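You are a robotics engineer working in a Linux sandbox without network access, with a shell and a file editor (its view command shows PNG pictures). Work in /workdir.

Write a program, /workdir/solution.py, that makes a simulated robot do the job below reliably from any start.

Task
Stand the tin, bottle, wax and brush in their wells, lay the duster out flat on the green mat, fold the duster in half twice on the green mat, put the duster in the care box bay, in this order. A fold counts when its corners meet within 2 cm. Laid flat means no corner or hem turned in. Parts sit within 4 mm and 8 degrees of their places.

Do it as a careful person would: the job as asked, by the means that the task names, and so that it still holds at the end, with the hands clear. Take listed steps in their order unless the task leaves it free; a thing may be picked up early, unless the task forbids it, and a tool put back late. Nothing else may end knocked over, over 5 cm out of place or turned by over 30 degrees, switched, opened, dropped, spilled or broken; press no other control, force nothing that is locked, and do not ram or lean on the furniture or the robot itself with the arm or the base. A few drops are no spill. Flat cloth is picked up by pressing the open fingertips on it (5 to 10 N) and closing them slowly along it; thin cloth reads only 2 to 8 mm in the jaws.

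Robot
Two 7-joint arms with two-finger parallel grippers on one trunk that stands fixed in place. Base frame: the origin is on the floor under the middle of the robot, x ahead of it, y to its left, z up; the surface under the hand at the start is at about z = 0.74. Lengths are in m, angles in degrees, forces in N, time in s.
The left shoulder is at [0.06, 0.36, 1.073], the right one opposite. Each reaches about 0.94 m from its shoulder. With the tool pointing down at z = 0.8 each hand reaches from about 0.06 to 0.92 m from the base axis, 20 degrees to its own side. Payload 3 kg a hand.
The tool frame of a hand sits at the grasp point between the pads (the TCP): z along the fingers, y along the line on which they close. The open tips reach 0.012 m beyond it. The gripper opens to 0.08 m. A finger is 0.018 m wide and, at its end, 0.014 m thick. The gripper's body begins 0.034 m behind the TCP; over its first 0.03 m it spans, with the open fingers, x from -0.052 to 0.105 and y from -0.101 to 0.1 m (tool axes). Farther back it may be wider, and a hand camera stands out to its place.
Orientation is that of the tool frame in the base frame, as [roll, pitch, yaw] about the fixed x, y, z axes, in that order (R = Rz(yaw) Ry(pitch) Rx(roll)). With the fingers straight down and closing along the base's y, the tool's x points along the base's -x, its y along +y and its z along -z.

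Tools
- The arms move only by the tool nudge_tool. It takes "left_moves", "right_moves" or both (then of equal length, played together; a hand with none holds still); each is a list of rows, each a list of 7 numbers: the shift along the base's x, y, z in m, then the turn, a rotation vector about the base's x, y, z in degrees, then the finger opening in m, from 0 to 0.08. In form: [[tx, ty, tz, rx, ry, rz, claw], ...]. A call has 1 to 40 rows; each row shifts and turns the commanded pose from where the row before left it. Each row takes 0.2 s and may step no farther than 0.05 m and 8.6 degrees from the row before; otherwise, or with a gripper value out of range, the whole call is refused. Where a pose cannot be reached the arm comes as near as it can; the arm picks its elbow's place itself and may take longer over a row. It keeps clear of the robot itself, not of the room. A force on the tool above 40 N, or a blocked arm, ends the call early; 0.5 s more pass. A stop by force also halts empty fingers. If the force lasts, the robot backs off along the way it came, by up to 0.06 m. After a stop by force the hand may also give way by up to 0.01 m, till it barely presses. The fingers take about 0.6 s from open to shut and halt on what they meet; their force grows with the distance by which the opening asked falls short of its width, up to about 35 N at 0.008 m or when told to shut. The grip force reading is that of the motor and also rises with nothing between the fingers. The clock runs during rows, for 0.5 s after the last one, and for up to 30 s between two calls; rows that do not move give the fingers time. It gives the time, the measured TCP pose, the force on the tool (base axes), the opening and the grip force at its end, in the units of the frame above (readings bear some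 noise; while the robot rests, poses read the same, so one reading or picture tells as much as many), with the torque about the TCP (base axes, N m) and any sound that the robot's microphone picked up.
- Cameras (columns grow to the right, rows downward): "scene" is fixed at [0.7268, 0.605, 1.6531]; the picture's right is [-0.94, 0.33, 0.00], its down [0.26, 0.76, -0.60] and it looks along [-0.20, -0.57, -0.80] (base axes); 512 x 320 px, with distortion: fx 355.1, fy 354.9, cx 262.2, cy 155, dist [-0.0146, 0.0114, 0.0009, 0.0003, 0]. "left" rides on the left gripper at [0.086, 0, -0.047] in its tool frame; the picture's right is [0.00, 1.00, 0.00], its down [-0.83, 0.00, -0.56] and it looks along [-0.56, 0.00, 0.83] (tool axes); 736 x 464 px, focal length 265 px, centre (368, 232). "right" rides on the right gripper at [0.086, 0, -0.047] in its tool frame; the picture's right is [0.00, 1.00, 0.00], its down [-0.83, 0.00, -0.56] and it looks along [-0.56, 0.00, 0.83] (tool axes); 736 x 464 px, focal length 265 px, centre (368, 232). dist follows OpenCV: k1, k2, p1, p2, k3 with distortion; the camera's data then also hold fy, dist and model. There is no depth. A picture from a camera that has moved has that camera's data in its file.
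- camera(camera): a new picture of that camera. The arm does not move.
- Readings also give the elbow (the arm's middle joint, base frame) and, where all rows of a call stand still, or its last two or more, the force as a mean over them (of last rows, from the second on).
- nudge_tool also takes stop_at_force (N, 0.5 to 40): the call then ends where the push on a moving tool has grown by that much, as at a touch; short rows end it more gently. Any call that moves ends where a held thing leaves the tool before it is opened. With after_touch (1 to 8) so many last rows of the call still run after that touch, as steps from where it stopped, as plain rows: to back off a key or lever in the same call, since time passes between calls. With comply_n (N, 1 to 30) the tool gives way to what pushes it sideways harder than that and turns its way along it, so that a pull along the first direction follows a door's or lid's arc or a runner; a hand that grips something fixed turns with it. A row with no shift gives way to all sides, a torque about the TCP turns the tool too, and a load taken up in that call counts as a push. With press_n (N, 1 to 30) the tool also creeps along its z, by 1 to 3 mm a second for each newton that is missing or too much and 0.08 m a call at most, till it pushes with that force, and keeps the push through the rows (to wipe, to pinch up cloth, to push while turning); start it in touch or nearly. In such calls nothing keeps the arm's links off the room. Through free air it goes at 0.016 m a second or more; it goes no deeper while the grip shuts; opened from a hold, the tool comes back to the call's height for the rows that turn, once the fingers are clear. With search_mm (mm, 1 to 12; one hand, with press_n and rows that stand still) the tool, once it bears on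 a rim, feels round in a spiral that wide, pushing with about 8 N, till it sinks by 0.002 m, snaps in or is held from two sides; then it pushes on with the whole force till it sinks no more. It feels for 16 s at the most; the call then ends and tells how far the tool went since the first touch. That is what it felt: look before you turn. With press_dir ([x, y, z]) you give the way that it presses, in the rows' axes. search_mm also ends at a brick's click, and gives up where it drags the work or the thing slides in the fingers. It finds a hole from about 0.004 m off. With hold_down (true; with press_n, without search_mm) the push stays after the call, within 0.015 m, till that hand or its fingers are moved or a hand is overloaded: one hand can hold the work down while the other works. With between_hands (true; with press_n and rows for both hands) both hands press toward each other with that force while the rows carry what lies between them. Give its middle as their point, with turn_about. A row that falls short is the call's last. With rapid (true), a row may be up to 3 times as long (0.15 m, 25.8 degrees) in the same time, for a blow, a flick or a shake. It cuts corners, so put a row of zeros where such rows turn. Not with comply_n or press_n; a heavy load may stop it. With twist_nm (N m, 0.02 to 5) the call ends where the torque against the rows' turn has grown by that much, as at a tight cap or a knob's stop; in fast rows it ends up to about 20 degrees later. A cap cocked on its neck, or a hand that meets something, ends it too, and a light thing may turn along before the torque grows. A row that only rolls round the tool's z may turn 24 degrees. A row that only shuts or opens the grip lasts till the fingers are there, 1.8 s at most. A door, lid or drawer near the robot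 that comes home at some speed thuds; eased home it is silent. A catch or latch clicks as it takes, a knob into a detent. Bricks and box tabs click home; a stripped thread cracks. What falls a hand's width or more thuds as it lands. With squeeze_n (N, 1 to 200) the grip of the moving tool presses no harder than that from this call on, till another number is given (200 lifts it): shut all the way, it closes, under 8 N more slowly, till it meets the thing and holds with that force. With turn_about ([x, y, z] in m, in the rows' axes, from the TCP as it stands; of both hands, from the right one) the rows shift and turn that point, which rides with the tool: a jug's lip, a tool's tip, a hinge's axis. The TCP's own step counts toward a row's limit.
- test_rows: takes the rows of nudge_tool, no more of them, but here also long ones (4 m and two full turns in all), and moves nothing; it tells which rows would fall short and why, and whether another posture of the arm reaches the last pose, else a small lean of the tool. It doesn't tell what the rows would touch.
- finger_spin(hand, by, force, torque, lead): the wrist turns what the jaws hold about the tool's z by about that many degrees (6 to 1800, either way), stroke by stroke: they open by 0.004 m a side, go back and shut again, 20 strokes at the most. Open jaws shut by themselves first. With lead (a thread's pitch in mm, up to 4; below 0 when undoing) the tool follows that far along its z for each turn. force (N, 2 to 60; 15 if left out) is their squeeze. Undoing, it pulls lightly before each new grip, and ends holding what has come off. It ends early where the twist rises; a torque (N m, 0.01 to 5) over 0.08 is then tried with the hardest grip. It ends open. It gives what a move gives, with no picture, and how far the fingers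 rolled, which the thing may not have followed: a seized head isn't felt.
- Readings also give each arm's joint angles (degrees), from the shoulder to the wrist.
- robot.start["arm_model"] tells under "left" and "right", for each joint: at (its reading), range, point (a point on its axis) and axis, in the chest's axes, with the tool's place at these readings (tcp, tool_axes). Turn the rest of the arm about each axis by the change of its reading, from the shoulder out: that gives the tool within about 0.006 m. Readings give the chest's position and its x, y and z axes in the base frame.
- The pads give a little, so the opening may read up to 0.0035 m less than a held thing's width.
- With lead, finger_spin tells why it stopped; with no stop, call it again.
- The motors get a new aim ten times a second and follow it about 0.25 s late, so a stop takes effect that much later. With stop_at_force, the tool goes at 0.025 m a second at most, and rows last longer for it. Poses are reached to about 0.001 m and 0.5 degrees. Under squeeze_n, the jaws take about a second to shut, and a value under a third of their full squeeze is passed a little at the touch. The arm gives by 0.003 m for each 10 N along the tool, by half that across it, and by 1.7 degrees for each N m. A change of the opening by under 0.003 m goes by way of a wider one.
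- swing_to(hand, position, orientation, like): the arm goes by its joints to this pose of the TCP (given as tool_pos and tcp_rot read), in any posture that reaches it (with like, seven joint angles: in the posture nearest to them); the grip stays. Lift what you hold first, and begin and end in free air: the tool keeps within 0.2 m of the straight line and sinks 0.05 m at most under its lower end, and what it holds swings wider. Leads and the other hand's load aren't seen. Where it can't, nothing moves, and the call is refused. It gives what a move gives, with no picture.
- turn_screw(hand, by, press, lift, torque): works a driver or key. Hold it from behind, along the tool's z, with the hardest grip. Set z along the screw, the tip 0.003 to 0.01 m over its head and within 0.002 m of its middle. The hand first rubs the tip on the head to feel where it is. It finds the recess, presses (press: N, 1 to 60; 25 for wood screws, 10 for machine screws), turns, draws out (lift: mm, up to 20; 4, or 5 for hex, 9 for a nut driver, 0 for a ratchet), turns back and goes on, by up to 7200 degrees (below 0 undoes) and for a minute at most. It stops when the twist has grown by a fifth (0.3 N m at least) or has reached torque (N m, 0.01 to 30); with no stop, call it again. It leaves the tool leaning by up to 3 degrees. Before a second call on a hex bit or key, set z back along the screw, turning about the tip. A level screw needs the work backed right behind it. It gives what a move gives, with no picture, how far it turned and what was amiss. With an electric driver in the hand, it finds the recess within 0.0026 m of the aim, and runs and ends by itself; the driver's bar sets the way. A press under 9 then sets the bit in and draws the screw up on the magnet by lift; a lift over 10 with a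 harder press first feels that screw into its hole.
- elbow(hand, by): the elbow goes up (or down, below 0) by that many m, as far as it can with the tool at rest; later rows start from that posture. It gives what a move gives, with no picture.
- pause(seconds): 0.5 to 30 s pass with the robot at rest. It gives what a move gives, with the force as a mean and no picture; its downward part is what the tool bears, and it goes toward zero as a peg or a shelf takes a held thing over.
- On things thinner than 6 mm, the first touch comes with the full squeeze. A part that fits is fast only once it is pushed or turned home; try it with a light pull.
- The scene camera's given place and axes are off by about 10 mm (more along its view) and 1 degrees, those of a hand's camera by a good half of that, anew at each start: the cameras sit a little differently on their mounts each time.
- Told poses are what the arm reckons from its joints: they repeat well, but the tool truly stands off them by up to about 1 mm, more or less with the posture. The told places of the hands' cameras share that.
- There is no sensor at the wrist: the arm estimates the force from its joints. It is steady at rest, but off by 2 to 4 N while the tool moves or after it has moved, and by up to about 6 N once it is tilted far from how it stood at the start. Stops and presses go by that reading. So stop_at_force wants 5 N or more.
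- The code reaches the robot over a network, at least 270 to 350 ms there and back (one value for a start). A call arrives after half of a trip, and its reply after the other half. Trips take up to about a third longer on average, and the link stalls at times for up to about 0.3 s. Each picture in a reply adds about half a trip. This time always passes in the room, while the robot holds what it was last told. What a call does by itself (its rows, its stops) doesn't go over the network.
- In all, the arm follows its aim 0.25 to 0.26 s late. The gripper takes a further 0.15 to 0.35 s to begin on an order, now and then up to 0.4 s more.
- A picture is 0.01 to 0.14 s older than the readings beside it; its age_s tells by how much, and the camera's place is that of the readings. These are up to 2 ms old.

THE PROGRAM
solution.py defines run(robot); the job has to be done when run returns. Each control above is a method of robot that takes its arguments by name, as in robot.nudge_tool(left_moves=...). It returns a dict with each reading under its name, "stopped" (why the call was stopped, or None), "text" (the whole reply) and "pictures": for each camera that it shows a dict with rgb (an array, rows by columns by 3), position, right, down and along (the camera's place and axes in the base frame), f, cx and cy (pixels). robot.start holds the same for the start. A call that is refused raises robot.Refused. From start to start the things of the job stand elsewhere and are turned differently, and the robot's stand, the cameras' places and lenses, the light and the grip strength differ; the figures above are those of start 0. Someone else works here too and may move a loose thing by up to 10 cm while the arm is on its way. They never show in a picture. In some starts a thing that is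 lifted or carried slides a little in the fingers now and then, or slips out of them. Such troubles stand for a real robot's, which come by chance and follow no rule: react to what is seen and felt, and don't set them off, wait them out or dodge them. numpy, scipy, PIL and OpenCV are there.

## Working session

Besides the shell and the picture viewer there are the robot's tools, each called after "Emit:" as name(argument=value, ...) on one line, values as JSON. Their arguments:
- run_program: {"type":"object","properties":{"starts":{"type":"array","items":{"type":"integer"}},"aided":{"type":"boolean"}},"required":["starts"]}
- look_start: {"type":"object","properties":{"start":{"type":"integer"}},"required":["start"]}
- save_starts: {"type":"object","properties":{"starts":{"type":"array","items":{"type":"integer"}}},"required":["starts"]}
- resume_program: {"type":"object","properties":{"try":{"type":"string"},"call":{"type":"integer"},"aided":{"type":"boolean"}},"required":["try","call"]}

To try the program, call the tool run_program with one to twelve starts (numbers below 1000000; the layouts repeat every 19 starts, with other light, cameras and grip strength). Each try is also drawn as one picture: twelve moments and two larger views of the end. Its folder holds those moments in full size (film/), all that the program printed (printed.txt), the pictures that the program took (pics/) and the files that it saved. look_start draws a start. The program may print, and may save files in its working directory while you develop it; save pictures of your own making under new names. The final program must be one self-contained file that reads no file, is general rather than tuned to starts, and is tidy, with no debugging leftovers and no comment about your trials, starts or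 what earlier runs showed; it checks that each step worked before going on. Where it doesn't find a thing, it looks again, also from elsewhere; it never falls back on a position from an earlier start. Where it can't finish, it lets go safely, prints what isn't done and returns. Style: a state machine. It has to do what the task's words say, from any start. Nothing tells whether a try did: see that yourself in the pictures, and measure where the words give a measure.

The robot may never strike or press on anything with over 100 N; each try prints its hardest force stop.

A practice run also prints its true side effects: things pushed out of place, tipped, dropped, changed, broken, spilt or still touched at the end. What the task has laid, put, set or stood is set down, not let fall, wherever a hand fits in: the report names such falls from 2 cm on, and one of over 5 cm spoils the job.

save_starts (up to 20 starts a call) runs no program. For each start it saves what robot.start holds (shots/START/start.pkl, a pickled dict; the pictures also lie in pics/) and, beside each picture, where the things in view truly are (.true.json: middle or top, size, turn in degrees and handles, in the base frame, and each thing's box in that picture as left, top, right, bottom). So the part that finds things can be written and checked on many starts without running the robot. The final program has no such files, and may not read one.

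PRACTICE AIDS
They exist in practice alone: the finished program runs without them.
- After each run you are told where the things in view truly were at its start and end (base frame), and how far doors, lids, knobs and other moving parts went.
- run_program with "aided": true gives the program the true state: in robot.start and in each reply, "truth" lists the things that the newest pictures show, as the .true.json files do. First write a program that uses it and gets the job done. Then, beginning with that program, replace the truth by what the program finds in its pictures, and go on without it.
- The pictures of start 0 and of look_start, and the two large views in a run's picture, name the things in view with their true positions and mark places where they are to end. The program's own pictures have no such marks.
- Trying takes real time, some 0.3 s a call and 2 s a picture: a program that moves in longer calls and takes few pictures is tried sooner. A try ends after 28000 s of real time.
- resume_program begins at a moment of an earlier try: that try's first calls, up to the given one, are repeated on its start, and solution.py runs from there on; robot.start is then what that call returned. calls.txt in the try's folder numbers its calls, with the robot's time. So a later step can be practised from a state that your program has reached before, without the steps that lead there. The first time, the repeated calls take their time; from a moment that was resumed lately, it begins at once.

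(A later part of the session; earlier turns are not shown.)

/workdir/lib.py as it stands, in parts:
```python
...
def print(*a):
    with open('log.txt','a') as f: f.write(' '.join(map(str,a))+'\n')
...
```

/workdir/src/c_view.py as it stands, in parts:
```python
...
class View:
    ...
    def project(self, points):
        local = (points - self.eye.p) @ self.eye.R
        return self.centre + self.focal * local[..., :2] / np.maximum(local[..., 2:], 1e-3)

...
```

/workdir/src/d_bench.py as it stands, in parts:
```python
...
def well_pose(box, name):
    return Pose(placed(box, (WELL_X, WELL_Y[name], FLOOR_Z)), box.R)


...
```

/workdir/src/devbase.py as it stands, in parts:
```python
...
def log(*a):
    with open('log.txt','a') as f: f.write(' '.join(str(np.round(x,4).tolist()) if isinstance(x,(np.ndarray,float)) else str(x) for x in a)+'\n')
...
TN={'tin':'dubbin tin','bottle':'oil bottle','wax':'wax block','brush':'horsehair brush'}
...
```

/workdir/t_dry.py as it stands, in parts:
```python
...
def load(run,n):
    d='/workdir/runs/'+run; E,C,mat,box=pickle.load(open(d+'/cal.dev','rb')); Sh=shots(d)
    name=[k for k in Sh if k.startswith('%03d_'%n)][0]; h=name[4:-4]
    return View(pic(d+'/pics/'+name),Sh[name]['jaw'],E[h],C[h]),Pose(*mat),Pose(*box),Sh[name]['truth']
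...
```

```bash
cd /workdir; cat src/g_seat.py; grep -n -E '^#(5[5-9]|6[0-9]|7[0-9]|8[0-2]) |inserted|searched|sight|held' runs/056_start105/log.txt | sed -n 8,70p | cut -c1-330
```

```text
# ------------------------------------------------------------------ looking round

SEEN, SEATED = 0.27, 0.2
SUNK = {name: part.sunk(WELL_DEPTH) for name, part in PARTS.items()}
STANDING, LEVEL = [0.002, 0.002, 0.001, 0.2, 0.2, 0.4], [0.002, 0.002, 1e-5, 0.001, 0.001, 0.4]
ASIDE = [(0, 0, 0), (0.06, 0.08, -0.03), (0.02, -0.1, 0), (0, 0.12, 0.02), (0.08, -0.05, -0.05)]


class Bench:
    """What the cameras have told of the things on the table."""

    def __init__(self, robot, arms):
        self.robot, self.arms = robot, arms
        self.errors = {h: np.zeros(6) for h in HANDS}
        self.casts = dict.fromkeys(HANDS)
        self.mat = self.box = None
        self.parts, self.seated = {}, set()
        self.duster = cKDTree([(0, 0)])

    def picture(self, hand):
        picture = self.robot.camera(camera=hand)["pictures"][hand]
        pickle.dump((self.errors, self.casts, self.mat and tuple(self.mat), self.box and tuple(self.box)), open('cal.dev', 'wb'))  # DEV
        return View(picture, self.arms.width(hand), self.errors[hand], self.casts[hand])

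    def look(self, hand, pose):
        """A picture from an empty hand at this pose, or as near to it as the arm comes."""
        self.arms.park(OTHER[hand])
        way = self.arms.overhead(**{hand: pose})
        stopped = self.arms.feel(way[0], {**way[1], hand + "_jaw": 0.08}, way[2], still(hand))
        if stopped:
            raise Setback(stopped)
        return self.picture(hand)

    def survey(self, attempt):
        """Find the mat and the box, and by their lines how the cameras sit on the hands."""
        aside = np.array(ASIDE[attempt % len(ASIDE)])
        if attempt == 0:
            pictures = self.robot.start["pictures"]
        else:
            self.arms.park(*HANDS)
            pictures = {c: self.robot.camera(camera=c)["pictures"][c] for c in (*HANDS, "scene")}
        views = {h: [View(pictures[h], self.arms.width(h))] for h in HANDS}
        score, mat = find_mat([View(pictures["scene"]), *views["left"], *views["right"]])
        spot = aside + (mat.p if score > 0.4 else BENCH_MIDDLE)
        for offset, *angles in (((-0.03, 0.12, 0), 90, 25, 0.36), ((-0.09, 0, 0), 180, 0, 0.4)):
            views["right"].append(self.look("right", eye_pose(spot + offset, *angles)))
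        score, box = find_box(views["left"] + views["right"])
        spot = aside + (box.p if score > 0.3 else BENCH_MIDDLE + [0, 0.2, 0])
        for offset, *angles in (((-0.1, -0.08, 0), -90, 25, 0.34), ((-0.14, -0.03, 0), 180, 0, 0.38)):
            views["left"].append(self.look("left", eye_pose(spot + offset, *angles)))
        both = views["left"] + views["right"]
        (mat_score, mat), (box_score, box) = find_mat(both), find_box(both)
        if mat_score < 0.5 or box_score < 0.3:
            raise Setback("the mat or the box is not in sight")
        mat, box, errors, share = calibrate(views, mat, box)
        log('survey', mat_score, box_score, share, mat.p, box.p, bearing(box.R[:, 0]))  # DEV
        if share < 0.55:
            raise Setback("the outlines of the mat and the box are not clear")
        self.mat, self.box, self.errors = mat, box, errors
        self.casts = {h: views[h][-1].cast for h in HANDS}
        views = {h: [view.corrected(errors[h]) for view in views[h]] for h in HANDS}
        self.note_parts(views["left"][1:] + views["right"][2:])

    def overview(self, attempt):
        """Look over the table from above, and bring the places of the things up to date."""
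        spot = self.box.p + [-0.13, -0.08, 0] + ASIDE[attempt % len(ASIDE)]
        view = self.look("left", eye_pose(spot, 180, 0, 0.42))
        box, share = fit_box([view], self.box, LEVEL, (7, 4, 2))
        log('overview', share, (box.p - self.box.p) * 1000)  # DEV
        if share < 0.4:
            self.survey(attempt + 1)
        else:
            self.move_box(level_pose(*box.p[:2], bearing(box.R[:, 0])))
            self.note_parts([view])

    def move_box(self, box):
        self.box = box
        self.parts.update({name: well_pose(box, name) for name in self.seated})

    def note_parts(self, views):
        chart = Chart(at_height(self.mat.p, TABLE_Z + 0.015), 0.36, 0.005)
        self.duster = cKDTree(np.vstack([
            chart.points[chart.merge(views, lambda v: v.blueness()) > 0.03][:, :2], (0, 0)]))
        for name, part in PARTS.items():
            in_well = self.in_well(name, views)
            if name in self.seated and in_well > SEATED:
                continue
            pose, sure = self.parts.pop(name, None), 0
            if pose is not None and name not in self.seated:
                pose, sure = part.fit(views, pose, SLIDING, (4, 2))
            if sure < part.sure:
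                pose, sure = find_part(part, views, self.box, (self.mat.p + self.box.p) / 2, 0.48)
            log('noted', name, sure, off_truth(self.robot, part, pose))  # DEV
            self.seated.discard(name)
            if in_well > max(SEATED, sure - 0.1):
                self.parts[name] = well_pose(self.box, name)
                self.seated.add(name)
            elif sure > SEEN:
                self.parts[name] = pose

    def in_well(self, name, views):
        """How sure it is that the part stands in its well."""
        well = well_pose(self.box, name)
        pose, sure = SUNK[name].fit(views, well, SLIDING / 4, (4, 2))
        log('seated?', name, sure, (pose.p - well.p) * 1000, off_truth(self.robot, PARTS[name], well))  # DEV
        return sure if norm(pose.p - well.p) < 0.004 else 0.0


# ------------------------------------------------------------------ standing a part in its well

class Seating:
    """Takes one part to its well, or first to the bay where no single grip will do."""

    def __init__(self, bench, part):
        self.bench, self.arms, self.part = bench, bench.arms, part
        self.transfer = self.planner = self.held = None
        self.to_well = True

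    def plan(self):
        bench, part, before = self.bench, self.part, self.transfer
        self.planner, pose = Planner(bench.box, bench.parts, bench.duster), bench.parts[part.name]
        for righting in (None, 180, 70, 0):
            self.to_well = righting is None
            transfers = (self.planner.to_well(part, pose) if self.to_well
                         else self.planner.to_bay(part, pose, righting))
            if before:
                transfers.sort(key=lambda t: t.cost + (t.hand != before.hand)
                               + norm(turn_of(t.pick.R @ before.pick.R.T)) / 60)
            for transfer in transfers[:12]:
                route = self.planner.route(part, transfer, transfer.place)
                if route and (righting != 180 or self.planner.to_well(part, transfer.goal)):
                    self.arms.park(OTHER[transfer.hand])
                    way = [*self.arms.overhead(**{transfer.hand: transfer.pick}),
                           *[{transfer.hand: pose} for pose in route]]
                    if self.arms.can_follow(*way):
                        self.transfer = transfer
                        log('plan', part.name, self.to_well, transfer.hand, transfer.cost, [(unwound_yaw(transfer.hand, p)[1], norm(tilt_and_yaw(p.R)[0])) for p in (transfer.pick, transfer.place)])  # DEV
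                        return
        raise Setback(f"no grip is open on the {part.name}")

    def pick(self):
        """Look at the part from just above until it stays where it is, and grip it."""
        bench, arms, part = self.bench, self.arms, self.part
        self.plan()
        for _ in range(5):
            expected, before = bench.parts[part.name], self.transfer
            view = bench.look(before.hand, raised(before.pick, 0.07))
            pose, sure = find_part(part, [view], bench.box, expected.p, 0.15)
            log('close', part.name, sure, off_truth(bench.robot, part, pose))  # DEV
            if sure < SEEN:
                raise Setback(f"the {part.name} is not where it was")
            bench.parts[part.name] = pose
            self.plan()
            if self.transfer.hand == before.hand and norm(self.transfer.pick.p - before.pick.p) < 0.015:
                break
        hand, pick, width = self.transfer.hand, self.transfer.pick, self.transfer.width
        arms.move({hand: raised(pick, 0.06), hand + "_jaw": width + 0.014}, still(hand))
        if arms.feel({hand: pick}, step=0.01, stop_at_force=9):
            raise Setback(f"the hand met something over the {part.name}")
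        arms.move({hand + "_jaw": 0}, still(hand))
        self.held = chain(inverse(self.transfer.place), self.transfer.goal)
        if not -0.006 < arms.width(hand) - width < 0.004:
            raise Setback(f"the {part.name} is not squarely in the jaws")

    def carry(self):
        hand = self.transfer.hand
        route = self.planner.route(self.part, self.transfer, self.transfer.place)
        if route is None:
            raise Setback(f"no way is open for the {self.part.name}")
        self.arms.move(*[{hand: pose} for pose in route[:-1]], still(hand), step=0.03)

    def sight(self):
        """The tool pose that stands the part at its goal, from one picture of the part and the box."""
        bench, part, hand = self.bench, self.part, self.transfer.hand
        if self.arms.width(hand) < self.transfer.width / 2:
            raise Setback(f"the {part.name} has slipped out of the jaws")
        view, now = bench.picture(hand), self.arms.pose(hand)
        x, y, z = now.R.T
        slides = np.array([[*0.003 * x, 0, 0, 0], [*0.003 * z, 0, 0, 0], [0, 0, 0, *4 * y],
                           [*0.0007 * y, 0, 0, 0], [0, 0, 0, *0.5 * x], [0, 0, 0, *0.5 * z]])
        pose, sure = max((part.fit([view], chain(now, self.held), slides, reaches, 0.45)
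                          for reaches in ((5, 3, 2), (16, 10, 5, 3, 2))), key=lambda fit: fit[1])
        for name in (*bench.seated, part.name):
            view.hide(placed(pose if name == part.name else bench.parts[name], PARTS[name].corners))
        box, share = fit_box([view], bench.box, STANDING, (8, 5, 3, 2))
        log('sight', part.name, sure, off_truth(bench.robot, part, pose), 'slid', (pose.p - chain(now, self.held).p) * 1000, turn_of(pose.R @ chain(now, self.held).R.T), 'box', share, (well_pose(box, part.name).p - well_pose(bench.box, part.name).p) * 1000)  # DEV
        if sure > SEEN:
            self.held = chain(inverse(now), pose)
        if share < 0.35:
            raise Setback("the box is not where it was")
        goal = chain(box, chain(inverse(self.planner.box), self.transfer.goal))
        bench.move_box(level_pose(*box.p[:2], bearing(box.R[:, 0])))
        return chain(Pose(goal.p, self.transfer.goal.R), inverse(self.held))

    def set_down(self):
        """Lower the part until it is down and level; one that ends cocked is tried towards its low end."""
        arms, hand = self.arms, self.transfer.hand
        place, aside = self.sight(), np.zeros(3)
        for _ in range(4):
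            arms.move({hand: Pose(at_height(place.p, arms.aim[hand].p[2]), place.R)},
                      {hand: raised(place, WELL_DEPTH + 0.007)}, still(hand), step=0.02)
            place = self.sight()
            place = Pose(place.p + aside, place.R)
            lowest = self.planner.release_pose(place, self.transfer.width)
            arms.move({hand: raised(place, WELL_DEPTH + 0.004)}, still(hand))
            arms.feel({hand: lowest}, step=0.003, stop_at_force=7)
            log('inserted', (arms.pose(hand).p - place.p) * 1000, (lowest.p - place.p) * 1000)  # DEV
            if self.to_well and arms.pose(hand).p[2] > place.p[2] + 0.008:
                arms.feel(still(hand), press_n=8, search_mm=5, press_dir=[0, 0, -1])
                log('searched', (arms.pose(hand).p - place.p) * 1000, arms.reading['text'][:300])  # DEV
            tilt = np.cross(turn_of(arms.pose(hand).R @ place.R.T), UP)
            if not self.to_well or (arms.pose(hand).p[2] < place.p[2] + 0.008 and norm(tilt) < 3):
                break
            aside += 0.0015 * unit(tilt) * (norm(tilt) >= 3)
            arms.move({hand: raised(arms.aim[hand], 0.008)})
        else:
            raise Setback(f"the {self.part.name} does not go into its well")
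        self.let_go()
        self.bench.parts[self.part.name] = self.transfer.goal
        if self.to_well:
            self.bench.seated.add(self.part.name)

    def let_go(self):
        arms, hand = self.arms, self.transfer.hand
        arms.move({hand + "_jaw": max(self.transfer.width, arms.width(hand)) + RELEASE_GAP}, still(hand))
        self.held = None
        arms.move({hand: raised(arms.aim[hand], 0.03), "step": 0.01},
                  {hand: raised(arms.aim[hand], 0.07)})

    def put_back(self):
        """Set a part that is still in the jaws down where it was picked up."""
        if self.held is None:
            return
        arms, hand, pick = self.arms, self.transfer.hand, self.transfer.pick
        if arms.width(hand) > 0.005 and norm(arms.aim[hand].p - pick.p) > 0.01:
            above = arms.overhead(**{hand: raised(pick, 0.025)})
            arms.feel(*above, step=0.03)
            arms.feel({hand: pick}, step=0.005, stop_at_force=7)
        self.let_go()
68:searched [-0.9587, 0.3822, -0.2396] t: 89.5
97:#53 t=112.3 r=190 left [0.6482, -0.0022, 0.8143] rot [-179.4, -47.6, 10.0] F [1.3, -1.1, 1.0] w 0.0 q [25, 41, 11, 104, -98, 37, -53]  stopped in row 7 (left hand): the held thing left the tool; the commanded pose is now the measured one
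98:SETBACK stopped in row 7 (left hand): the held thing left the tool; the commanded pose is now the measured one 
100:#55 t=115.7 r=195 left [0.646, -0.0042, 0.8835] rot [-179.4, -47.5, 9.9] F [0.9, -0.4, 1.1] w 0.03 q [24, 33, 13, 108, -91, 37, -61]  
101:#56 t=118.2 r=197 left [0.6633, 0.0468, 1.0438] rot [179.7, -34.3, 0.1] F [1.4, -0.4, 1.6] w 0.08 q [5, 15, 24, 113, -47, 29, -116]  
102:#57 pic 074_left.png
111:#59 t=123.0 r=204 left [0.5187, -0.0142, 0.8456] rot [179.7, -48.1, 15.3] F [1.1, -0.2, 1.8] w 0.08 q [29, 28, 18, 123, -92, 47, -43]  
112:#60 pic 078_left.png
115:#62 t=126.8 r=211 left [0.5191, -0.015, 0.8359] rot [179.7, -48.1, 15.0] F [1.5, 0.5, 1.3] w 0.0381 q [29, 29, 18, 122, -94, 47, -42]  
116:#63 t=130.0 r=215 left [0.5192, -0.0146, 0.7758] rot [179.7, -48.1, 15.0] F [2.2, 0.4, 2.9] w 0.0381 q [30, 38, 17, 119, -100, 49, -36] {'stop_at_force': 9} 
117:#64 t=131.8 r=217 left [0.5192, -0.0148, 0.776] rot [179.6, -48.1, 15.0] F [2.5, -0.3, 2.5] w 0.0236 q [30, 38, 17, 119, -100, 49, -36]  
118:#65 t=136.5 r=226 left [0.8674, 0.013, 0.816] rot [179.9, -48.2, -0.4] F [0.8, 0.1, 1.8] w 0.0236 q [14, 75, 18, 50, -81, 25, -102]  
119:#66 pic 086_left.png
120:sight wax 0.328 ('ERR', [0.2, -0.1, -0.8, 0.5]) slid [-0.1233, 0.0008, -2.1088] [-0.0042, -0.5086, 0.0029] box 0.9847 [-0.0934, 0.7357, -0.0784]
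121:#67 t=138.6 r=230 left [0.8676, 0.0142, 0.8025] rot [179.5, -47.8, -0.1] F [1.2, 0.2, 2.3] w 0.0236 q [14, 77, 18, 48, -80, 25, -103]  
122:#68 pic 088_left.png
123:sight wax 0.4152 ('ERR', [0.2, 1.0, -0.7, 0.5]) slid [0.0179, 0.0008, -0.2963] [-0.0026, -0.0596, -0.0192] box 0.9845 [-0.0252, -0.2757, -0.0035]
124:#69 t=140.5 r=234 left [0.8682, 0.0134, 0.7997] rot [179.5, -47.8, -0.1] F [1.2, 0.5, 2.1] w 0.0236 q [14, 78, 18, 47, -80, 25, -103]  
125:#70 t=142.3 r=238 left [0.868, 0.0129, 0.794] rot [179.7, -48.0, -0.2] F [0.7, -1.0, 3.5] w 0.0236 q [14, 79, 18, 46, -80, 25, -103] {'stop_at_force': 7} stopped in row 5 (left hand): the force on the tool changed by as much as was asked; the commanded pose now lies on the row's line, as far along as the tool got
126:inserted [0.5589, -0.2695, 10.7742] [0.0, 0.0, 0.0]
127:#71 t=150.7 r=257 left [0.8661, 0.0109, 0.7872] rot [179.7, -51.9, 0.3] F [0.6, 1.4, 2.9] w 0.0236 q [17, 79, 13, 46, -85, 23, -94] {'press_n': 8, 'search_mm': 5, 'press_dir': [0, 0, -1]} stopped in row 2 (left hand): it sank and bears again, or is held from two sides; the commanded pose is now the measured one
128:searched [-1.3411, -2.2695, 3.9742] t: 150.7
138:#72 t=151.9 r=259 left [0.8663, 0.011, 0.7949] rot [179.7, -51.9, 0.3] F [1.3, -0.2, 0.4] w 0.0236 q [17, 78, 13, 47, -85, 23, -93]  
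139:#73 t=153.5 r=261 left [0.8673, 0.0135, 0.8024] rot [179.8, -47.4, 0.2] F [0.2, -0.6, 1.3] w 0.0236 q [14, 77, 17, 48, -78, 25, -103]  
140:#74 pic 096_left.png
141:sight wax 0.3815 ('ERR', [-2.0, 0.5, -3.8, 0.0]) slid [-0.6847, -0.0035, -0.9673] [-0.0014, -0.5508, -0.0122] box 0.9846 [-0.0661, 0.0412, 0.114]
142:#75 t=155.4 r=265 left [0.8671, 0.0133, 0.7999] rot [180.0, -46.7, 0.0] F [0.0, 0.4, 2.0] w 0.0236 q [14, 77, 18, 47, -77, 26, -105]  
143:#76 t=157.3 r=268 left [0.8676, 0.0131, 0.7943] rot [-180.0, -46.7, 0.0] F [1.0, -1.3, 2.6] w 0.0236 q [14, 79, 18, 46, -77, 26, -106] {'stop_at_force': 7} stopped in row 6 (left hand): the force on the tool changed by as much as was asked; the commanded pose now lies on the row's line, as far along as the tool got
144:inserted [0.672, -0.17, 9.8962] [0.0, 0.0, 0.0]
145:#77 t=160.8 r=274 left [0.8668, 0.0124, 0.788] rot [179.6, -47.5, 0.3] F [-0.2, 0.0, 4.9] w 0.0236 q [15, 79, 17, 45, -78, 25, -104] {'press_n': 8, 'search_mm': 5, 'press_dir': [0, 0, -1]} stopped in row 2 (left hand): it sank and bears again, or is held from two sides; the commanded pose is now the measured one
146:searched [-0.128, -0.87, 3.5962] t: 160.8
156:#78 t=162.6 r=277 left [0.8667, 0.0124, 0.788] rot [179.7, -47.5, 0.2] F [1.2, -0.4, 2.6] w 0.0295 q [15, 79, 17, 45, -78, 25, -104]  
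157:#79 t=164.2 r=278 left [0.8661, 0.0123, 0.8559] rot [179.7, -47.4, 0.2] F [0.4, 0.7, 1.4] w 0.0295 q [13, 68, 18, 56, -76, 26, -104]  
158:#80 t=167.0 r=281 left [0.6629, 0.0474, 1.0419] rot [-179.8, -34.1, -0.3] F [0.6, 0.5, 0.9] w 0.0795 q [-5, 17, 35, 113, -52, 31, -114]  
159:#81 pic 104_left.png
166:#82 t=173.1 r=290 left [0.3991, 0.5795, 1.0204] rot [180.0, 0.2, 135.1] F [-0.1, -0.9, 0.8] w 0.0795 q [-44, -22, 10, 149, 5, 52, -82]  
177:sight brush 0.36 ('ERR', [-0.1, -0.5, 2.3, -0.2]) slid [-0.6568, -0.5192, 0.3682] [0.0613, 0.635, -0.0493] box 0.7391 [-0.0438, 2.1252, 0.2882]
180:sight brush 0.4531 ('ERR', [-0.5, -0.1, 2.0, -0.0]) slid [-0.9302, 0.1594, -0.3384] [-0.01, 1.3397, 0.0185] box 1.0 [0.0794, 1.1179, 0.8124]
183:inserted [-0.0676, 0.5726, 12.3186] [0.0, 0.0, 0.0]
184:#96 t=202.7 r=338 right [0.8612, -0.0391, 0.7813] rot [179.7, -37.1, 0.1] F [0.3, -2.1, 1.8] w 0.0236 q [8, 78, 28, 50, -72, 32, -118] {'press_n': 8, 'search_mm': 5, 'press_dir': [0, 0, -1]} stopped in row 2 (right hand): it sank and bears again, or is held from two sides; the commanded pose is now the measured one
185:searched [1.1324, -4.4274, 0.1186] t: 202.7
```

```bash
cd /workdir; cat > t_z.py <<'E'
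import glob,re,ast,numpy as np
rows=[]
for d in sorted(glob.glob('runs/0[3-5]*_start*')):
    try: L=open(d+'/log.txt').read().split('\n')
    except: continue
    part=None; last=None; ze=None; low=0
    for l in L:
        if l.startswith('sight'):
            part=l.split()[1]; m=re.search(r"ERR', \[([^\]]*)\]",l); ze=float(m.group(1).split(',')[2]) if m else None
        if l.startswith('inserted'):
            a=re.findall(r'\[([^\]]*)\]',l); last=('ins',float(a[0].split(',')[2])); low=float(a[1].split(',')[2])
        if l.startswith('searched'):
            a=re.findall(r'\[([^\]]*)\]',l); last=('srch',float(a[0].split(',')[2]))
        if last and l.startswith('seated? '+str(part)):
            m=re.search(r"ERR', \[([^\]]*)\]",l)
            if m:
                e=[float(x) for x in m.group(1).split(',') if 'LY' not in x]
                if np.hypot(*e[:2])<15: rows.append((part,last[0],round(last[1],1),low,ze,e[2],round(float(l.split()[2]),2),d[5:]))
            last=None
for p in ('tin','bottle','wax','brush'):
    for k in ('ins','srch'):
        R=[r for r in rows if r[0]==p and r[1]==k]
        good=np.array([r[2]-r[3] for r in R if abs(r[5])<1.5])
        print(p,k,len(R),'good z-low pct',np.percentile(good,[0,10,50,90,100]).round(1) if len(good) else '', 'low',sorted({r[3] for r in R}))
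        print('    high good',[(r[2],r[3],r[4]) for r in R if abs(r[5])<1.5 and r[2]-r[3]>2.2])
        print('    bad',[r[2:] for r in R if abs(r[5])>=1.5])
E
python3 t_z.py; grep -n -A14 'def release_pose' src/e_plan.py; grep -n -E 'WELL_DEPTH|RELEASE_GAP' src/[a-e]_*.py | head; grep -n -A22 '^PARTS' src/d_parts.py
```

```text
tin ins 34 good z-low pct [-1.6 -0.8 -0.2  0.8  1.3] low [0.0, 1.0, 2.0, 3.0, 4.0, 5.0, 6.0]
    high good []
    bad []
tin srch 1 good z-low pct [5.2 5.2 5.2 5.2 5.2] low [0.0]
    high good [(5.2, 0.0, -1.4)]
    bad []
bottle ins 29 good z-low pct [-0.2  0.2  1.2  2.3  3.1] low [0.0]
    high good [(3.1, 0.0, 2.8), (2.4, 0.0, -0.3), (2.3, 0.0, 1.3), (2.3, 0.0, 1.9)]
    bad []
bottle srch 6 good z-low pct [-0.2  0.2  0.8  1.6  2.2] low [0.0]
    high good []
    bad []
wax ins 20 good z-low pct [-0.8 -0.5 -0.2  1.3  8. ] low [0.0]
    high good [(8.0, 0.0, 7.3)]
    bad []
wax srch 15 good z-low pct [-2.9 -1.2  0.1  2.5  4.9] low [0.0]
    high good [(4.9, 0.0, 4.9), (3.3, 0.0, 3.6)]
    bad [(3.6, 0.0, -3.8, -5.0, 0.43, '056_start105')]
brush ins 28 good z-low pct [-2.  -1.1 -0.3  1.   2. ] low [0.0, 1.0, 2.0, 3.0, 4.0, 5.0]
    high good []
    bad [(0.8, 1.0, -16.9, -6.0, 0.22, '056_start96')]
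brush srch 8 good z-low pct [-2.3 -1.5 -0.4  2.2  4.4] low [0.0, 1.0, 2.0, 3.0]
    high good [(5.4, 1.0, 2.8)]
    bad [(2.2, 3.0, -0.3, -6.0, 0.52, '055_start41')]
117:    def release_pose(self, place, width):
118-        """The place pose, raised as far as the fingers need to clear the rim of the box."""
119-        fingers = placed(place, hand_points(width + RELEASE_GAP))[:2 * len(FINGER)]
120-        for lift in np.arange(0, 0.0065, 0.001):
121-            if gap_to(box_obstacles(self.box), fingers + lift * UP) > 0.001:
122-                break
123-        return raised(place, lift)
124-
125-    def transfers(self, part, pose, goals):
126-        """All ways to move a part to one of the goals in one grip, the best first."""
127-        obstacles, own = self.obstacles(part.name), part_obstacles(part, pose)
128-        found, known = [], {}
129-        for hand, (pick, width, cost) in itertools.product(HANDS, list(grips(part, pose))):
130-            cost += self.standing_cost(hand, pick, width + 0.014, obstacles)
131-            if cost == np.inf or gap_to(own, placed(pick, HAND_BODY)) < 0.003:
src/d_bench.py:14:INSERT_X, WELL_X, WELL_DEPTH = 0.063, 0.1002, INSERT_Z - FLOOR_Z
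src/d_parts.py:203:    cocked, sure = part.fit(views, raised(well_pose(box, part.name), WELL_DEPTH / 2), TIPPING, (5, 3, 2))
src/e_plan.py:8:RELEASE_GAP = 0.006
src/e_plan.py:119:        fingers = placed(place, hand_points(width + RELEASE_GAP))[:2 * len(FINGER)]
src/e_plan.py:138:                                                    width + RELEASE_GAP, obstacles)
138:PARTS = {part.name: part for part in (
139-    Part("tin", "tin glare",
140-         [Layer(lathe((0.024, 0), (0.024, 0.018)), "tin", "tin"),
141-          Layer(lathe((0.0237, 0.018), (0.0237, 0.0265), (0.0225, 0.0278)), "pale", "pale black"),
142-          Layer(lathe((0.0212, 0.0278), (0.0212, 0.028)), "tin glare", "tin glare")],
143-         [(90, 0, 0), (180, 0, 0)], True, 0.4),
144-    Part("bottle", "amber", [Layer(lathe((0.014, 0), (0.015, 0.001), (0.015, 0.052), (0.007, 0.06)),
145-                                   "amber", "amber"),
146-                             Layer(lathe((0.009, 0.0635), (0.009, 0.078)), "black sheen", "black")],
147-         [(90, 0, 0)], True, 0.45, (0.012, 0.045)),
148-    Part("wax", "wax", [Layer(block(0.017, 0.012, 0, 0.034, 0.0015), "wax", "wax")],
149-         [(90, 0, 0)], False, 0.7),
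150-    Part("brush", "beech", [Layer(block(0.028, 0.011, 0, 0.016, 0.0005), "black", "black"),
151-                            Layer(block(0.029, 0.012, 0.016, 0.034, 0.004), "beech", "beech")],
152-         [(90, 0, 0)], False, 0.55))}
153-SLIDING = np.diag([0.004, 0.004, 0.0005, 0.3, 0.3, 6])
154-TIPPING = np.diag([0.004, 0.004, 0.002, 6, 6, 6])
155-LEANINGS = [turn((angle, 0, 0)) for angle in (30, 55)]
156-
157-
158-def ground_level(box, p):
159-    """Height of what a part would stand on at this place."""
160-    x, y, _ = (at_height(p, TABLE_Z) - box.p) @ box.R
```

```bash
cd /workdir; sed -n 1,40p src/d_bench.py; cat > t_c.py <<'E'
from t_dry import *
from PIL import Image
ims=[]
for run,n,name in (('056_start105',104,'wax'),('056_start102',None,'wax'),('055_start41',None,'brush')):
    d='/workdir/runs/'+run
    if n is None:
        L=open(d+'/log.txt').read().split('\n'); k=[i for i,l in enumerate(L) if l.startswith('ACT')][0]
        j=[i for i,l in enumerate(L[:k]) if l.startswith('overview')][-1]; n=int([l for l in L[:j] if ' pic ' in l][-1].split()[2][:3])
    v,mat,box,tr=load(run,n); t=tr[S.TN[name]]; print(run,n,{k:t[k] for k in t if k not in('box',)})
    uv=v.project(np.array([well_pose(box,name).p+[0,0,0.02]]))[0] if hasattr(v,'project') else None
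    print(uv)
    im=Image.open(glob.glob(d+'/pics/%03d_*.png'%n)[0]) if (glob:=__import__('glob')) else None
    u,w=np.ravel(uv)[:2]; ims.append(im.crop((int(u)-50,int(w)-40,int(u)+50,int(w)+40)).resize((500,400),Image.BICUBIC))
M=Image.new('RGB',(1500,400))
for i,m in enumerate(ims): M.paste(m,(500*i,0))
M.save('/workdir/v/m.png')
E
python3 t_c.py; sed -n 1,137p src/d_parts.py; sed -n 156,216p src/d_parts.py
```

```text
# ------------------------------------------------------------------ the mat and the box

MAT_HALF = 0.195
MAT_RULING = np.arange(-0.175, 0.18, 0.05)
MAT_GRID = lines(*[((g, -0.175, 0), (g, 0.175, 0)) for g in MAT_RULING],
                 *[((-0.175, g, 0), (0.175, g, 0)) for g in MAT_RULING], gap=0.0125)
MAT_BORDER = rectangle(0, 0, MAT_HALF, MAT_HALF, 0, gap=0.0125)

# The box's own x points from the bay to the wells; heights count from the table.
BOX_HALF, BOX_WALL = np.array([0.143, 0.12]), 0.006
FLOOR_Z, INSERT_Z, RIM_Z = 0.006, 0.018, 0.026
INSERT_X, WELL_X, WELL_DEPTH = 0.063, 0.1002, INSERT_Z - FLOOR_Z
WELL_Y = {"tin": 0.0805, "bottle": 0.017, "wax": -0.034, "brush": -0.0851}
BAY_MIDDLE = np.array([-0.0375, 0.0, FLOOR_Z])
WELL_RIMS = {"tin": circle(WELL_X, WELL_Y["tin"], 0.0253, INSERT_Z, 72),
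             "bottle": circle(WELL_X, WELL_Y["bottle"], 0.0163, INSERT_Z, 48),
             "wax": rectangle(WELL_X, WELL_Y["wax"], 0.0183, 0.0133, INSERT_Z, 0.002),
             "brush": rectangle(WELL_X, WELL_Y["brush"], 0.0303, 0.0133, INSERT_Z, 0.002)}
INSERT_EDGES = joined(*WELL_RIMS.values(),
                      lines(((INSERT_X, -0.105, INSERT_Z), (INSERT_X, 0.105, INSERT_Z))))
RIM_EDGES = rectangle(0, 0, *BOX_HALF, RIM_Z, gap=0.008)
BENCH_MIDDLE = np.array([0.65, 0.0, TABLE_Z])
MOUNT_SPREAD = [0.004, 0.004, 0.008, 0.6, 0.6, 0.6]


def well_pose(box, name):
    return Pose(placed(box, (WELL_X, WELL_Y[name], FLOOR_Z)), box.R)


def edges_of(view, pose, curve, cue=None):
    return Edges(view, placed(pose, curve[0]), curve[1] @ pose.R.T, cue)


def box_edges(view, box):
    return [edges_of(view, box, INSERT_EDGES, "tan"), edges_of(view, box, RIM_EDGES)]


def nudged(pose, change, pivot=(0, 0, 0)):
056_start105 104 {'name': 'wax block', 'centre': [0.877, 0.012, 0.768], 'size': [0.024, 0.034, 0.034], 'yaw': 90.0, 'tilt': 23, 'foot_top_z': [0.746, 0.791]}
[395.9302193  108.93164091]
056_start102 106 {'name': 'wax block', 'centre': [0.827, 0.061, 0.763], 'size': [0.024, 0.034, 0.034], 'yaw': -90.0, 'tilt': 0, 'foot_top_z': [0.746, 0.78]}
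[342.61354099  75.28787224]
055_start41 140 {'name': 'horsehair brush', 'centre': [0.78, 0.009, 0.769], 'size': [0.024, 0.058, 0.034], 'yaw': -89.0, 'tilt': 13, 'foot_top_z': [0.746, 0.792]}
[335.22862949 124.10039143]


# ------------------------------------------------------------------ the parts

def lathe(*profile):
    """Corner points of a round solid from (radius, height) pairs."""
    return np.concatenate([circle(0, 0, r, z, 32)[0] for r, z in profile])


def block(half_x, half_y, bottom, top, bevel):
    low, high = np.array([-half_x, -half_y, bottom]), np.array([half_x, half_y, top])
    insets = [bevel * np.array(k) for k in itertools.product((0, 0.3, 0.42, 1), repeat=3)
              if sorted(k) in ([0, 1, 1], [0.3, 0.3, 1], [0.42] * 3)]
    return np.concatenate([box_corners(low + inset, high - inset) for inset in insets])


def inside(hull, uv, margin):
    """Which pixels lie more than the margin within a convex polygon."""
    contour = hull.astype(np.float32)
    return np.array([cv2.pointPolygonTest(contour, (float(u), float(v)), True) > margin
                     for u, v in uv])


def silhouettes(solids, pose, view):
    """The visible outlines of convex solids, as points and tangents in their own frame."""
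    rims = []
    for corners in solids:
        uv = view.project(placed(pose, corners))
        order = cv2.convexHull(uv.astype(np.float32), returnPoints=False)[:, 0]
        rims.append((corners[order], uv[order]))
    eye = (view.eye.p - pose.p) @ pose.R
    curves = []
    for k, (rim, _) in enumerate(rims):
        ring = np.vstack([rim, rim[:1]])
        steps = np.diff(ring, axis=0)
        length = np.r_[0, np.cumsum(np.linalg.norm(steps, axis=1))]
        at = np.arange(0.001, length[-1], 0.002)
        piece = np.searchsorted(length, at) - 1
        tangents = steps[piece] / np.diff(length)[piece, None]
        points = ring[piece] + tangents * (at - length[piece])[:, None]
        keep = np.ones(len(points), bool)
        for j, (_, hull) in enumerate(rims):
            between = (solids[j].mean(0) - solids[k].mean(0))[2]
            if j != k and between * (eye[2] - solids[k][:, 2].mean() - between / 2) > 0:
                keep &= ~inside(hull, view.project(placed(pose, points)), -1.0)
        curves.append((points[keep], tangents[keep]))
    return curves


Layer = namedtuple("Layer", "corners top side")


class Part:
    """A part as a stack of convex layers with their colours; its origin is under its foot.

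    Between the two heights of `label` its colour is not known.
    """

    def __init__(self, name, key, layers, rests, is_round, sure, label=(0, 0)):
        self.name, self.key, self.layers, self.is_round = name, key, layers, is_round
        self.sure, self.label = sure, label
        self.solids = [layer.corners for layer in layers]
        self.corners = np.concatenate(self.solids)
        self.size = np.ptp(self.corners, axis=0)
        self.middle = self.size[2] / 2 * UP
        self.rests = [np.eye(3)] + [turn(r) for r in rests]
        self.paints = sorted({paint for layer in layers for paint in layer[1:]})
        self._cover(layers)

    def _cover(self, layers):
        """Spread points with their normals and paints over the outside."""
        random, skin = np.random.default_rng(0), []
        hulls = [ConvexHull(solid) for solid in self.solids]
        for layer, hull in zip(layers, hulls):
            faces = layer.corners[hull.simplices]
            areas = np.linalg.norm(np.cross(*np.diff(faces, axis=1).transpose(1, 0, 2)), axis=1)
            count = int(200 * hull.area / sum(h.area for h in hulls))
            picks = np.searchsorted(np.cumsum(areas) / areas.sum(), (np.arange(count) + 0.5) / count)
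            points = (faces[picks] * random.dirichlet(np.ones(3), count)[..., None]).sum(1)
            normals = hull.equations[picks, :3]
            paints = np.where(normals[:, 2] > 0.9, *[self.paints.index(p) for p in layer[1:]])
            out = np.all([((points + gap * normals) @ h.equations[:, :3].T + h.equations[:, 3]).max(1) > 0
                          for h in hulls for gap in (0.0001, 0.004)], 0)
            out &= (points[:, 2] <= self.label[0]) | (points[:, 2] > self.label[1])
            skin.append((points[out], normals[out], paints[out]))
        self.points, self.normals, self.paint = joined(*skin)

    def sunk(self, depth):
        """What shows of the part when it stands this deep in a well."""
        layers = [layer._replace(corners=np.maximum(layer.corners, [-1, -1, depth]))
                  for layer in self.layers]
        return Part(self.name, self.key, layers, [], self.is_round, self.sure, self.label)

    def resting(self, xy, yaw, rest, level):
        """The pose in which the part's middle is over xy and it lies on the given level."""
        R = turn(yaw * UP) @ rest
        return Pose(at_height(np.r_[xy[:2], 0] - R @ self.middle,
                              level - (self.corners @ R[2]).min()), R)

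    def match(self, views, p, R):
        """How well the colours in the views agree with each of many poses, from 0 to 1."""
        points = p[:, None] + self.points @ R.transpose(0, 2, 1)
        normals = self.normals @ R.transpose(0, 2, 1)
        spokes = np.array([compass(a)[:2] for a in range(0, 360, 30)])
        total, count = 0, 0.02
        for view in views:
            rays = view.eye.p - points
            distance = np.linalg.norm(rays, axis=2)
            uv = np.clip(view.project(points), -10, 2000)
            facing = np.maximum((rays * normals).sum(2) / distance, 0)
            weight = facing * sample(view.free, uv) / facing.sum(1, keepdims=True)
            alike = np.choose(self.paint, [sample(view.likeness(p), uv) for p in self.paints])
            rim = np.take_along_axis(uv, np.argmax(uv @ spokes.T, 1)[..., None], 1)
            halo = rim + spokes * (2 + 0.004 * view.focal[0] / distance.mean(1))[:, None, None]
            spill = sample(view.likeness(self.key), halo).mean(1)
            total = total + (weight * (alike - 0.7 * spill[:, None])).sum(1)
            count = count + weight.sum(1)
        return total / np.maximum(count, 0.5)

    def fit(self, views, pose, motions, reaches, least_match=0.0):
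        """Fit the outline to the edges, moving it by the motions: rows of a shift and a turn.

        Gives the pose, and how sure it is by both the edges and the colours.
        """

        def outline(x, near):
            moved, shown = (nudged(pose, v @ motions, self.middle) for v in (x, near))
            return [edges_of(view, moved, curve, layer.side) for view in views
                    for layer, curve in zip(self.layers, silhouettes(self.solids, shown, view))
                    if len(curve[0])]

        x, share = fit_outline(outline, np.zeros(len(motions)), np.ones(len(motions)), reaches)
        pose = nudged(pose, x @ motions, self.middle)
        self.last = share, float(self.match(views, pose.p[None], pose.R[None])[0])  # DEV
        return pose, share * max(least_match, float(self.match(views, pose.p[None], pose.R[None])[0]))




def ground_level(box, p):
    """Height of what a part would stand on at this place."""
    x, y, _ = (at_height(p, TABLE_Z) - box.p) @ box.R
    if abs(x) > BOX_HALF[0] or abs(y) > BOX_HALF[1]:
        return TABLE_Z
    return TABLE_Z + (INSERT_Z if x > INSERT_X else FLOOR_Z)


def likely_places(part, views, middle, half):
    """The spots that most look like a small patch of the part's key colour."""
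    height = 0.045 if part.name == "bottle" else 0.028
    chart = Chart(at_height(middle, TABLE_Z + height), half, 0.003)
    colour = chart.merge(views, lambda v: v.likeness(part.key))
    patch = cv2.GaussianBlur(colour, (0, 0), 3) - cv2.GaussianBlur(colour, (0, 0), 9)
    rows, columns = np.nonzero((patch == ndimage.maximum_filter(patch, 13)) & (patch > 0.02))
    return [chart.place((columns[k], rows[k])) for k in np.argsort(-patch[rows, columns])[:6]]


def search_round(part, views, spot, rest, level, random):
    """The best match of colours near a spot, by ever narrower random tries."""
    base = part.resting((0, 0), 0, rest, level)
    best = np.array([[spot[0], spot[1], 0.0]])
    for shift, spin in ((0.012, 180), (0.006, 60), (0.003, 25), (0.0015, 8)):
        tries = np.vstack([best, best[random.integers(len(best), size=150)]
                           + random.normal(size=(150, 3)) * (shift, shift, spin)])
        spins = Rotation.from_rotvec(tries[:, 2:] * UP, degrees=True).as_matrix()
        scores = part.match(views, tries * [1, 1, 0] + spins @ base.p, spins @ rest)
        best = tries[np.argsort(-scores)[:8]]
    return scores.max(), part.resting(best[0], best[0, 2], rest, level)


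def by_a_wall(box, p):
    """Whether a part at this place could lean on the rim of the box."""
    return abs((abs((at_height(p, TABLE_Z) - box.p) @ box.R)[:2] - BOX_HALF).max()) < 0.045


def on_ground(part, pose, box):
    """The pose, raised on to the highest ground that lies well under the part."""
    level = max(ground_level(box, p) for p in placed(pose, (part.corners + part.middle) / 2))
    return raised(pose, max(0.0, level - placed(pose, part.corners)[:, 2].min()))


def find_part(part, views, box, middle, half):
    """Pose of a part that stands, lies or leans within a square, and how sure that is, from 0 to 1."""
    spots, random = likely_places(part, views, middle, half), np.random.default_rng(1)
    cocked, sure = part.fit(views, raised(well_pose(box, part.name), WELL_DEPTH / 2), TIPPING, (5, 3, 2))
    found = [(cocked, 0.8 * sure)]
    for rest in part.rests + LEANINGS:
        leans = 0.1 < abs(rest[2, 2]) < 0.99
        guesses = [search_round(part, views, s, rest, ground_level(box, s), random)
                   for s in spots + spots[:1] * 2 if not leans or by_a_wall(box, s)]
        for _, pose in sorted(guesses, key=lambda g: -g[0])[:4]:
            pose, motions = (pose, TIPPING) if leans else (on_ground(part, pose, box), SLIDING)
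            pose, sure = part.fit(views, pose, motions, (8, 5, 3, 2))
            found.append((pose, sure * (1 if rest[2, 2] > 0.99 else 0.8 if leans else 0.85)))
            log('  try', round(rest[2, 2], 2), sure, part.last, placed(pose, part.middle), pose.R[:, 2]) if V.get('talk') else 0  # DEV
        if max(sure for _, sure in found) > part.sure:
            break
    return max(found, key=lambda f: f[1])
```

View /workdir/v/m.png

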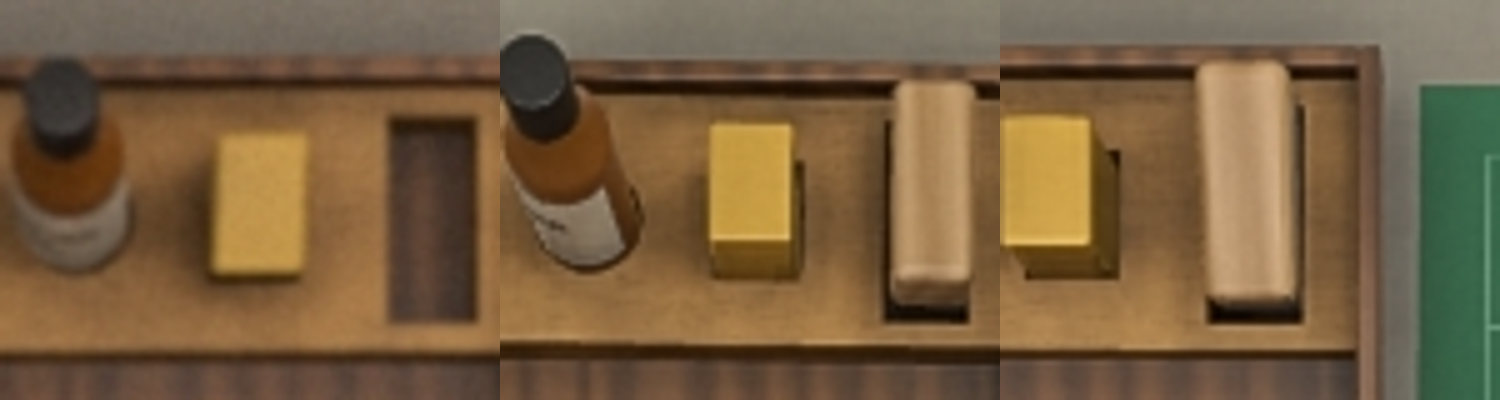

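```bash
cd /workdir; for s in 109 129 96; do echo == $s; awk '/ACT fold2/{f=1} f&&/pinched|lifted|SETB|ACT|sides|shift/{print} /ACT (hem|tip|smooth|draw|stow)/{f=0}' runs/056_start$s/log.txt | sed -E 's/([0-9]\.[0-9]{1})[0-9]+/\1/g; s/, /,/g' | cut -c1-110; done; cat st.py; python3 st.py | tail -50
```

```text
== 109
ACT fold2
shift right [-0.2,-0.4,0.0] [-12,38] lean 2
pinched [8.2] ['right']
lifted [8.2]
SETBACK the fingers did not take up the cloth 
sides 1 [-4.1,-1.8,-7.3,-2.6] 0.9 corner gaps [5,2,0,2] rumples 0
ACT fold2
shift right [-0.5,-1.8,0.0] [-15,35] lean 4
pinched [8.0] ['right']
lifted [8.0]
SETBACK the fingers did not take up the cloth 
sides 1 [-21.9,-1.3,-7.3,-1.2] 0.9 corner gaps [3,1,1,8] rumples 205
sides 0 [-21.9,-150.3,-7.3,-150.2] 0.4 corner gaps [3,1,1,8] rumples 205
== 129
ACT fold2
shift right [-0.6,-1.7,0.0] [-11,38] lean 3
pinched [11.5] ['right']
lifted [11.5]
SETBACK the fingers did not take up the cloth 
sides 1 [-7.4,0.1,-7.0,-2.8] 0.9 corner gaps [0,4,2,2] rumples 0
ACT fold2
shift right [-0.6,-2.0,0.0] [-13,36] lean 4
pinched [11.2] ['right']
lifted [11.2]
SETBACK the fingers did not take up the cloth 
sides 1 [-17.7,0.1,-5.7,-2.6] 0.9 corner gaps [-2,3,3,5] rumples 39
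sides 0 [-17.7,-148.8,-5.7,-151.6] 0.4 corner gaps [-2,3,3,5] rumples 39
== 96
ACT fold2
shift right [-0.2,0.1,0.0] [-12,38] lean 2
pinched [11.5] ['right']
lifted [11.5]
SETBACK the fingers did not take up the cloth 
sides 1 [-13.9,1.0,-3.6,-2.5] 0.9 corner gaps [7,2,3,5] rumples 23
ACT fold2
shift right [0.1,-0.3,0.0] [-14,36] lean 4
pinched [11.5] ['right']
lifted [11.5]
SETBACK the fingers did not take up the cloth 
SETBACK the brush is not where it was 
sides 1 [-25.4,1.4,-7.6,-2.4] 0.9 corner gaps [6,2,4,9] rumples 32
sides 0 [-25.4,-147.5,-7.6,-151.4] 0.4 corner gaps [6,2,4,9] rumples 32
ACT hem [0.5,-0.0] [0.4,-0.2] 0.5
# stow analysis: corner spread (3D / xy) through the stages after fold 2
import sys,glob,re,numpy as np
for d in sorted(sum((glob.glob('runs/'+g) for g in sys.argv[1].split(',')),[]),key=lambda d:(d[:8],int(d.split('start')[1]))):
    L=open(d+'/log.txt').read().split('\n'); out=''; on=False; last=None
    def sp(x):
        c=np.array(eval(re.search(r'\[\[.*\]\]',x)[0]))*1e3; D=c[:,None]-c
        return '%d/%d'%(np.linalg.norm(D,axis=2).max(),np.linalg.norm(D[...,:2],axis=2).max())
    for l in L:
        if 'TRUE' in l: last=l
        if l.startswith('ACT fold2'): on=True; out+='\n   '+re.search(r'pairs.*',last)[0] if 'pairs' in last else '\n   ?'; out+=' '+l[4:]
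        elif l.startswith('ACT') and on:
            if l.split()[1] in ('stow','crimp'): out+=' | '+l[4:]
            else: on=False
        elif on and l.startswith('pinched'): out+=' w'+re.sub(r'(\.\d)\d+',r'\1',l.split('[')[1].split(']')[0])
        elif on and l.startswith('SETB'): out+=' SETB'
        elif on and l.startswith('sides 2'): out+=' => '+sp(last)
    if out: print(d[5:],L[0][8:] if len(sys.argv)>2 else '',out)Traceback (most recent call last):
  File "/workdir/st.py", line 3, in <module>
    for d in sorted(sum((glob.glob('runs/'+g) for g in sys.argv[1].split(',')),[]),key=lambda d:(d[:8],int(d.split('start')[1]))):
                                                       ~~~~~~~~^^^
IndexError: list index out of range
```

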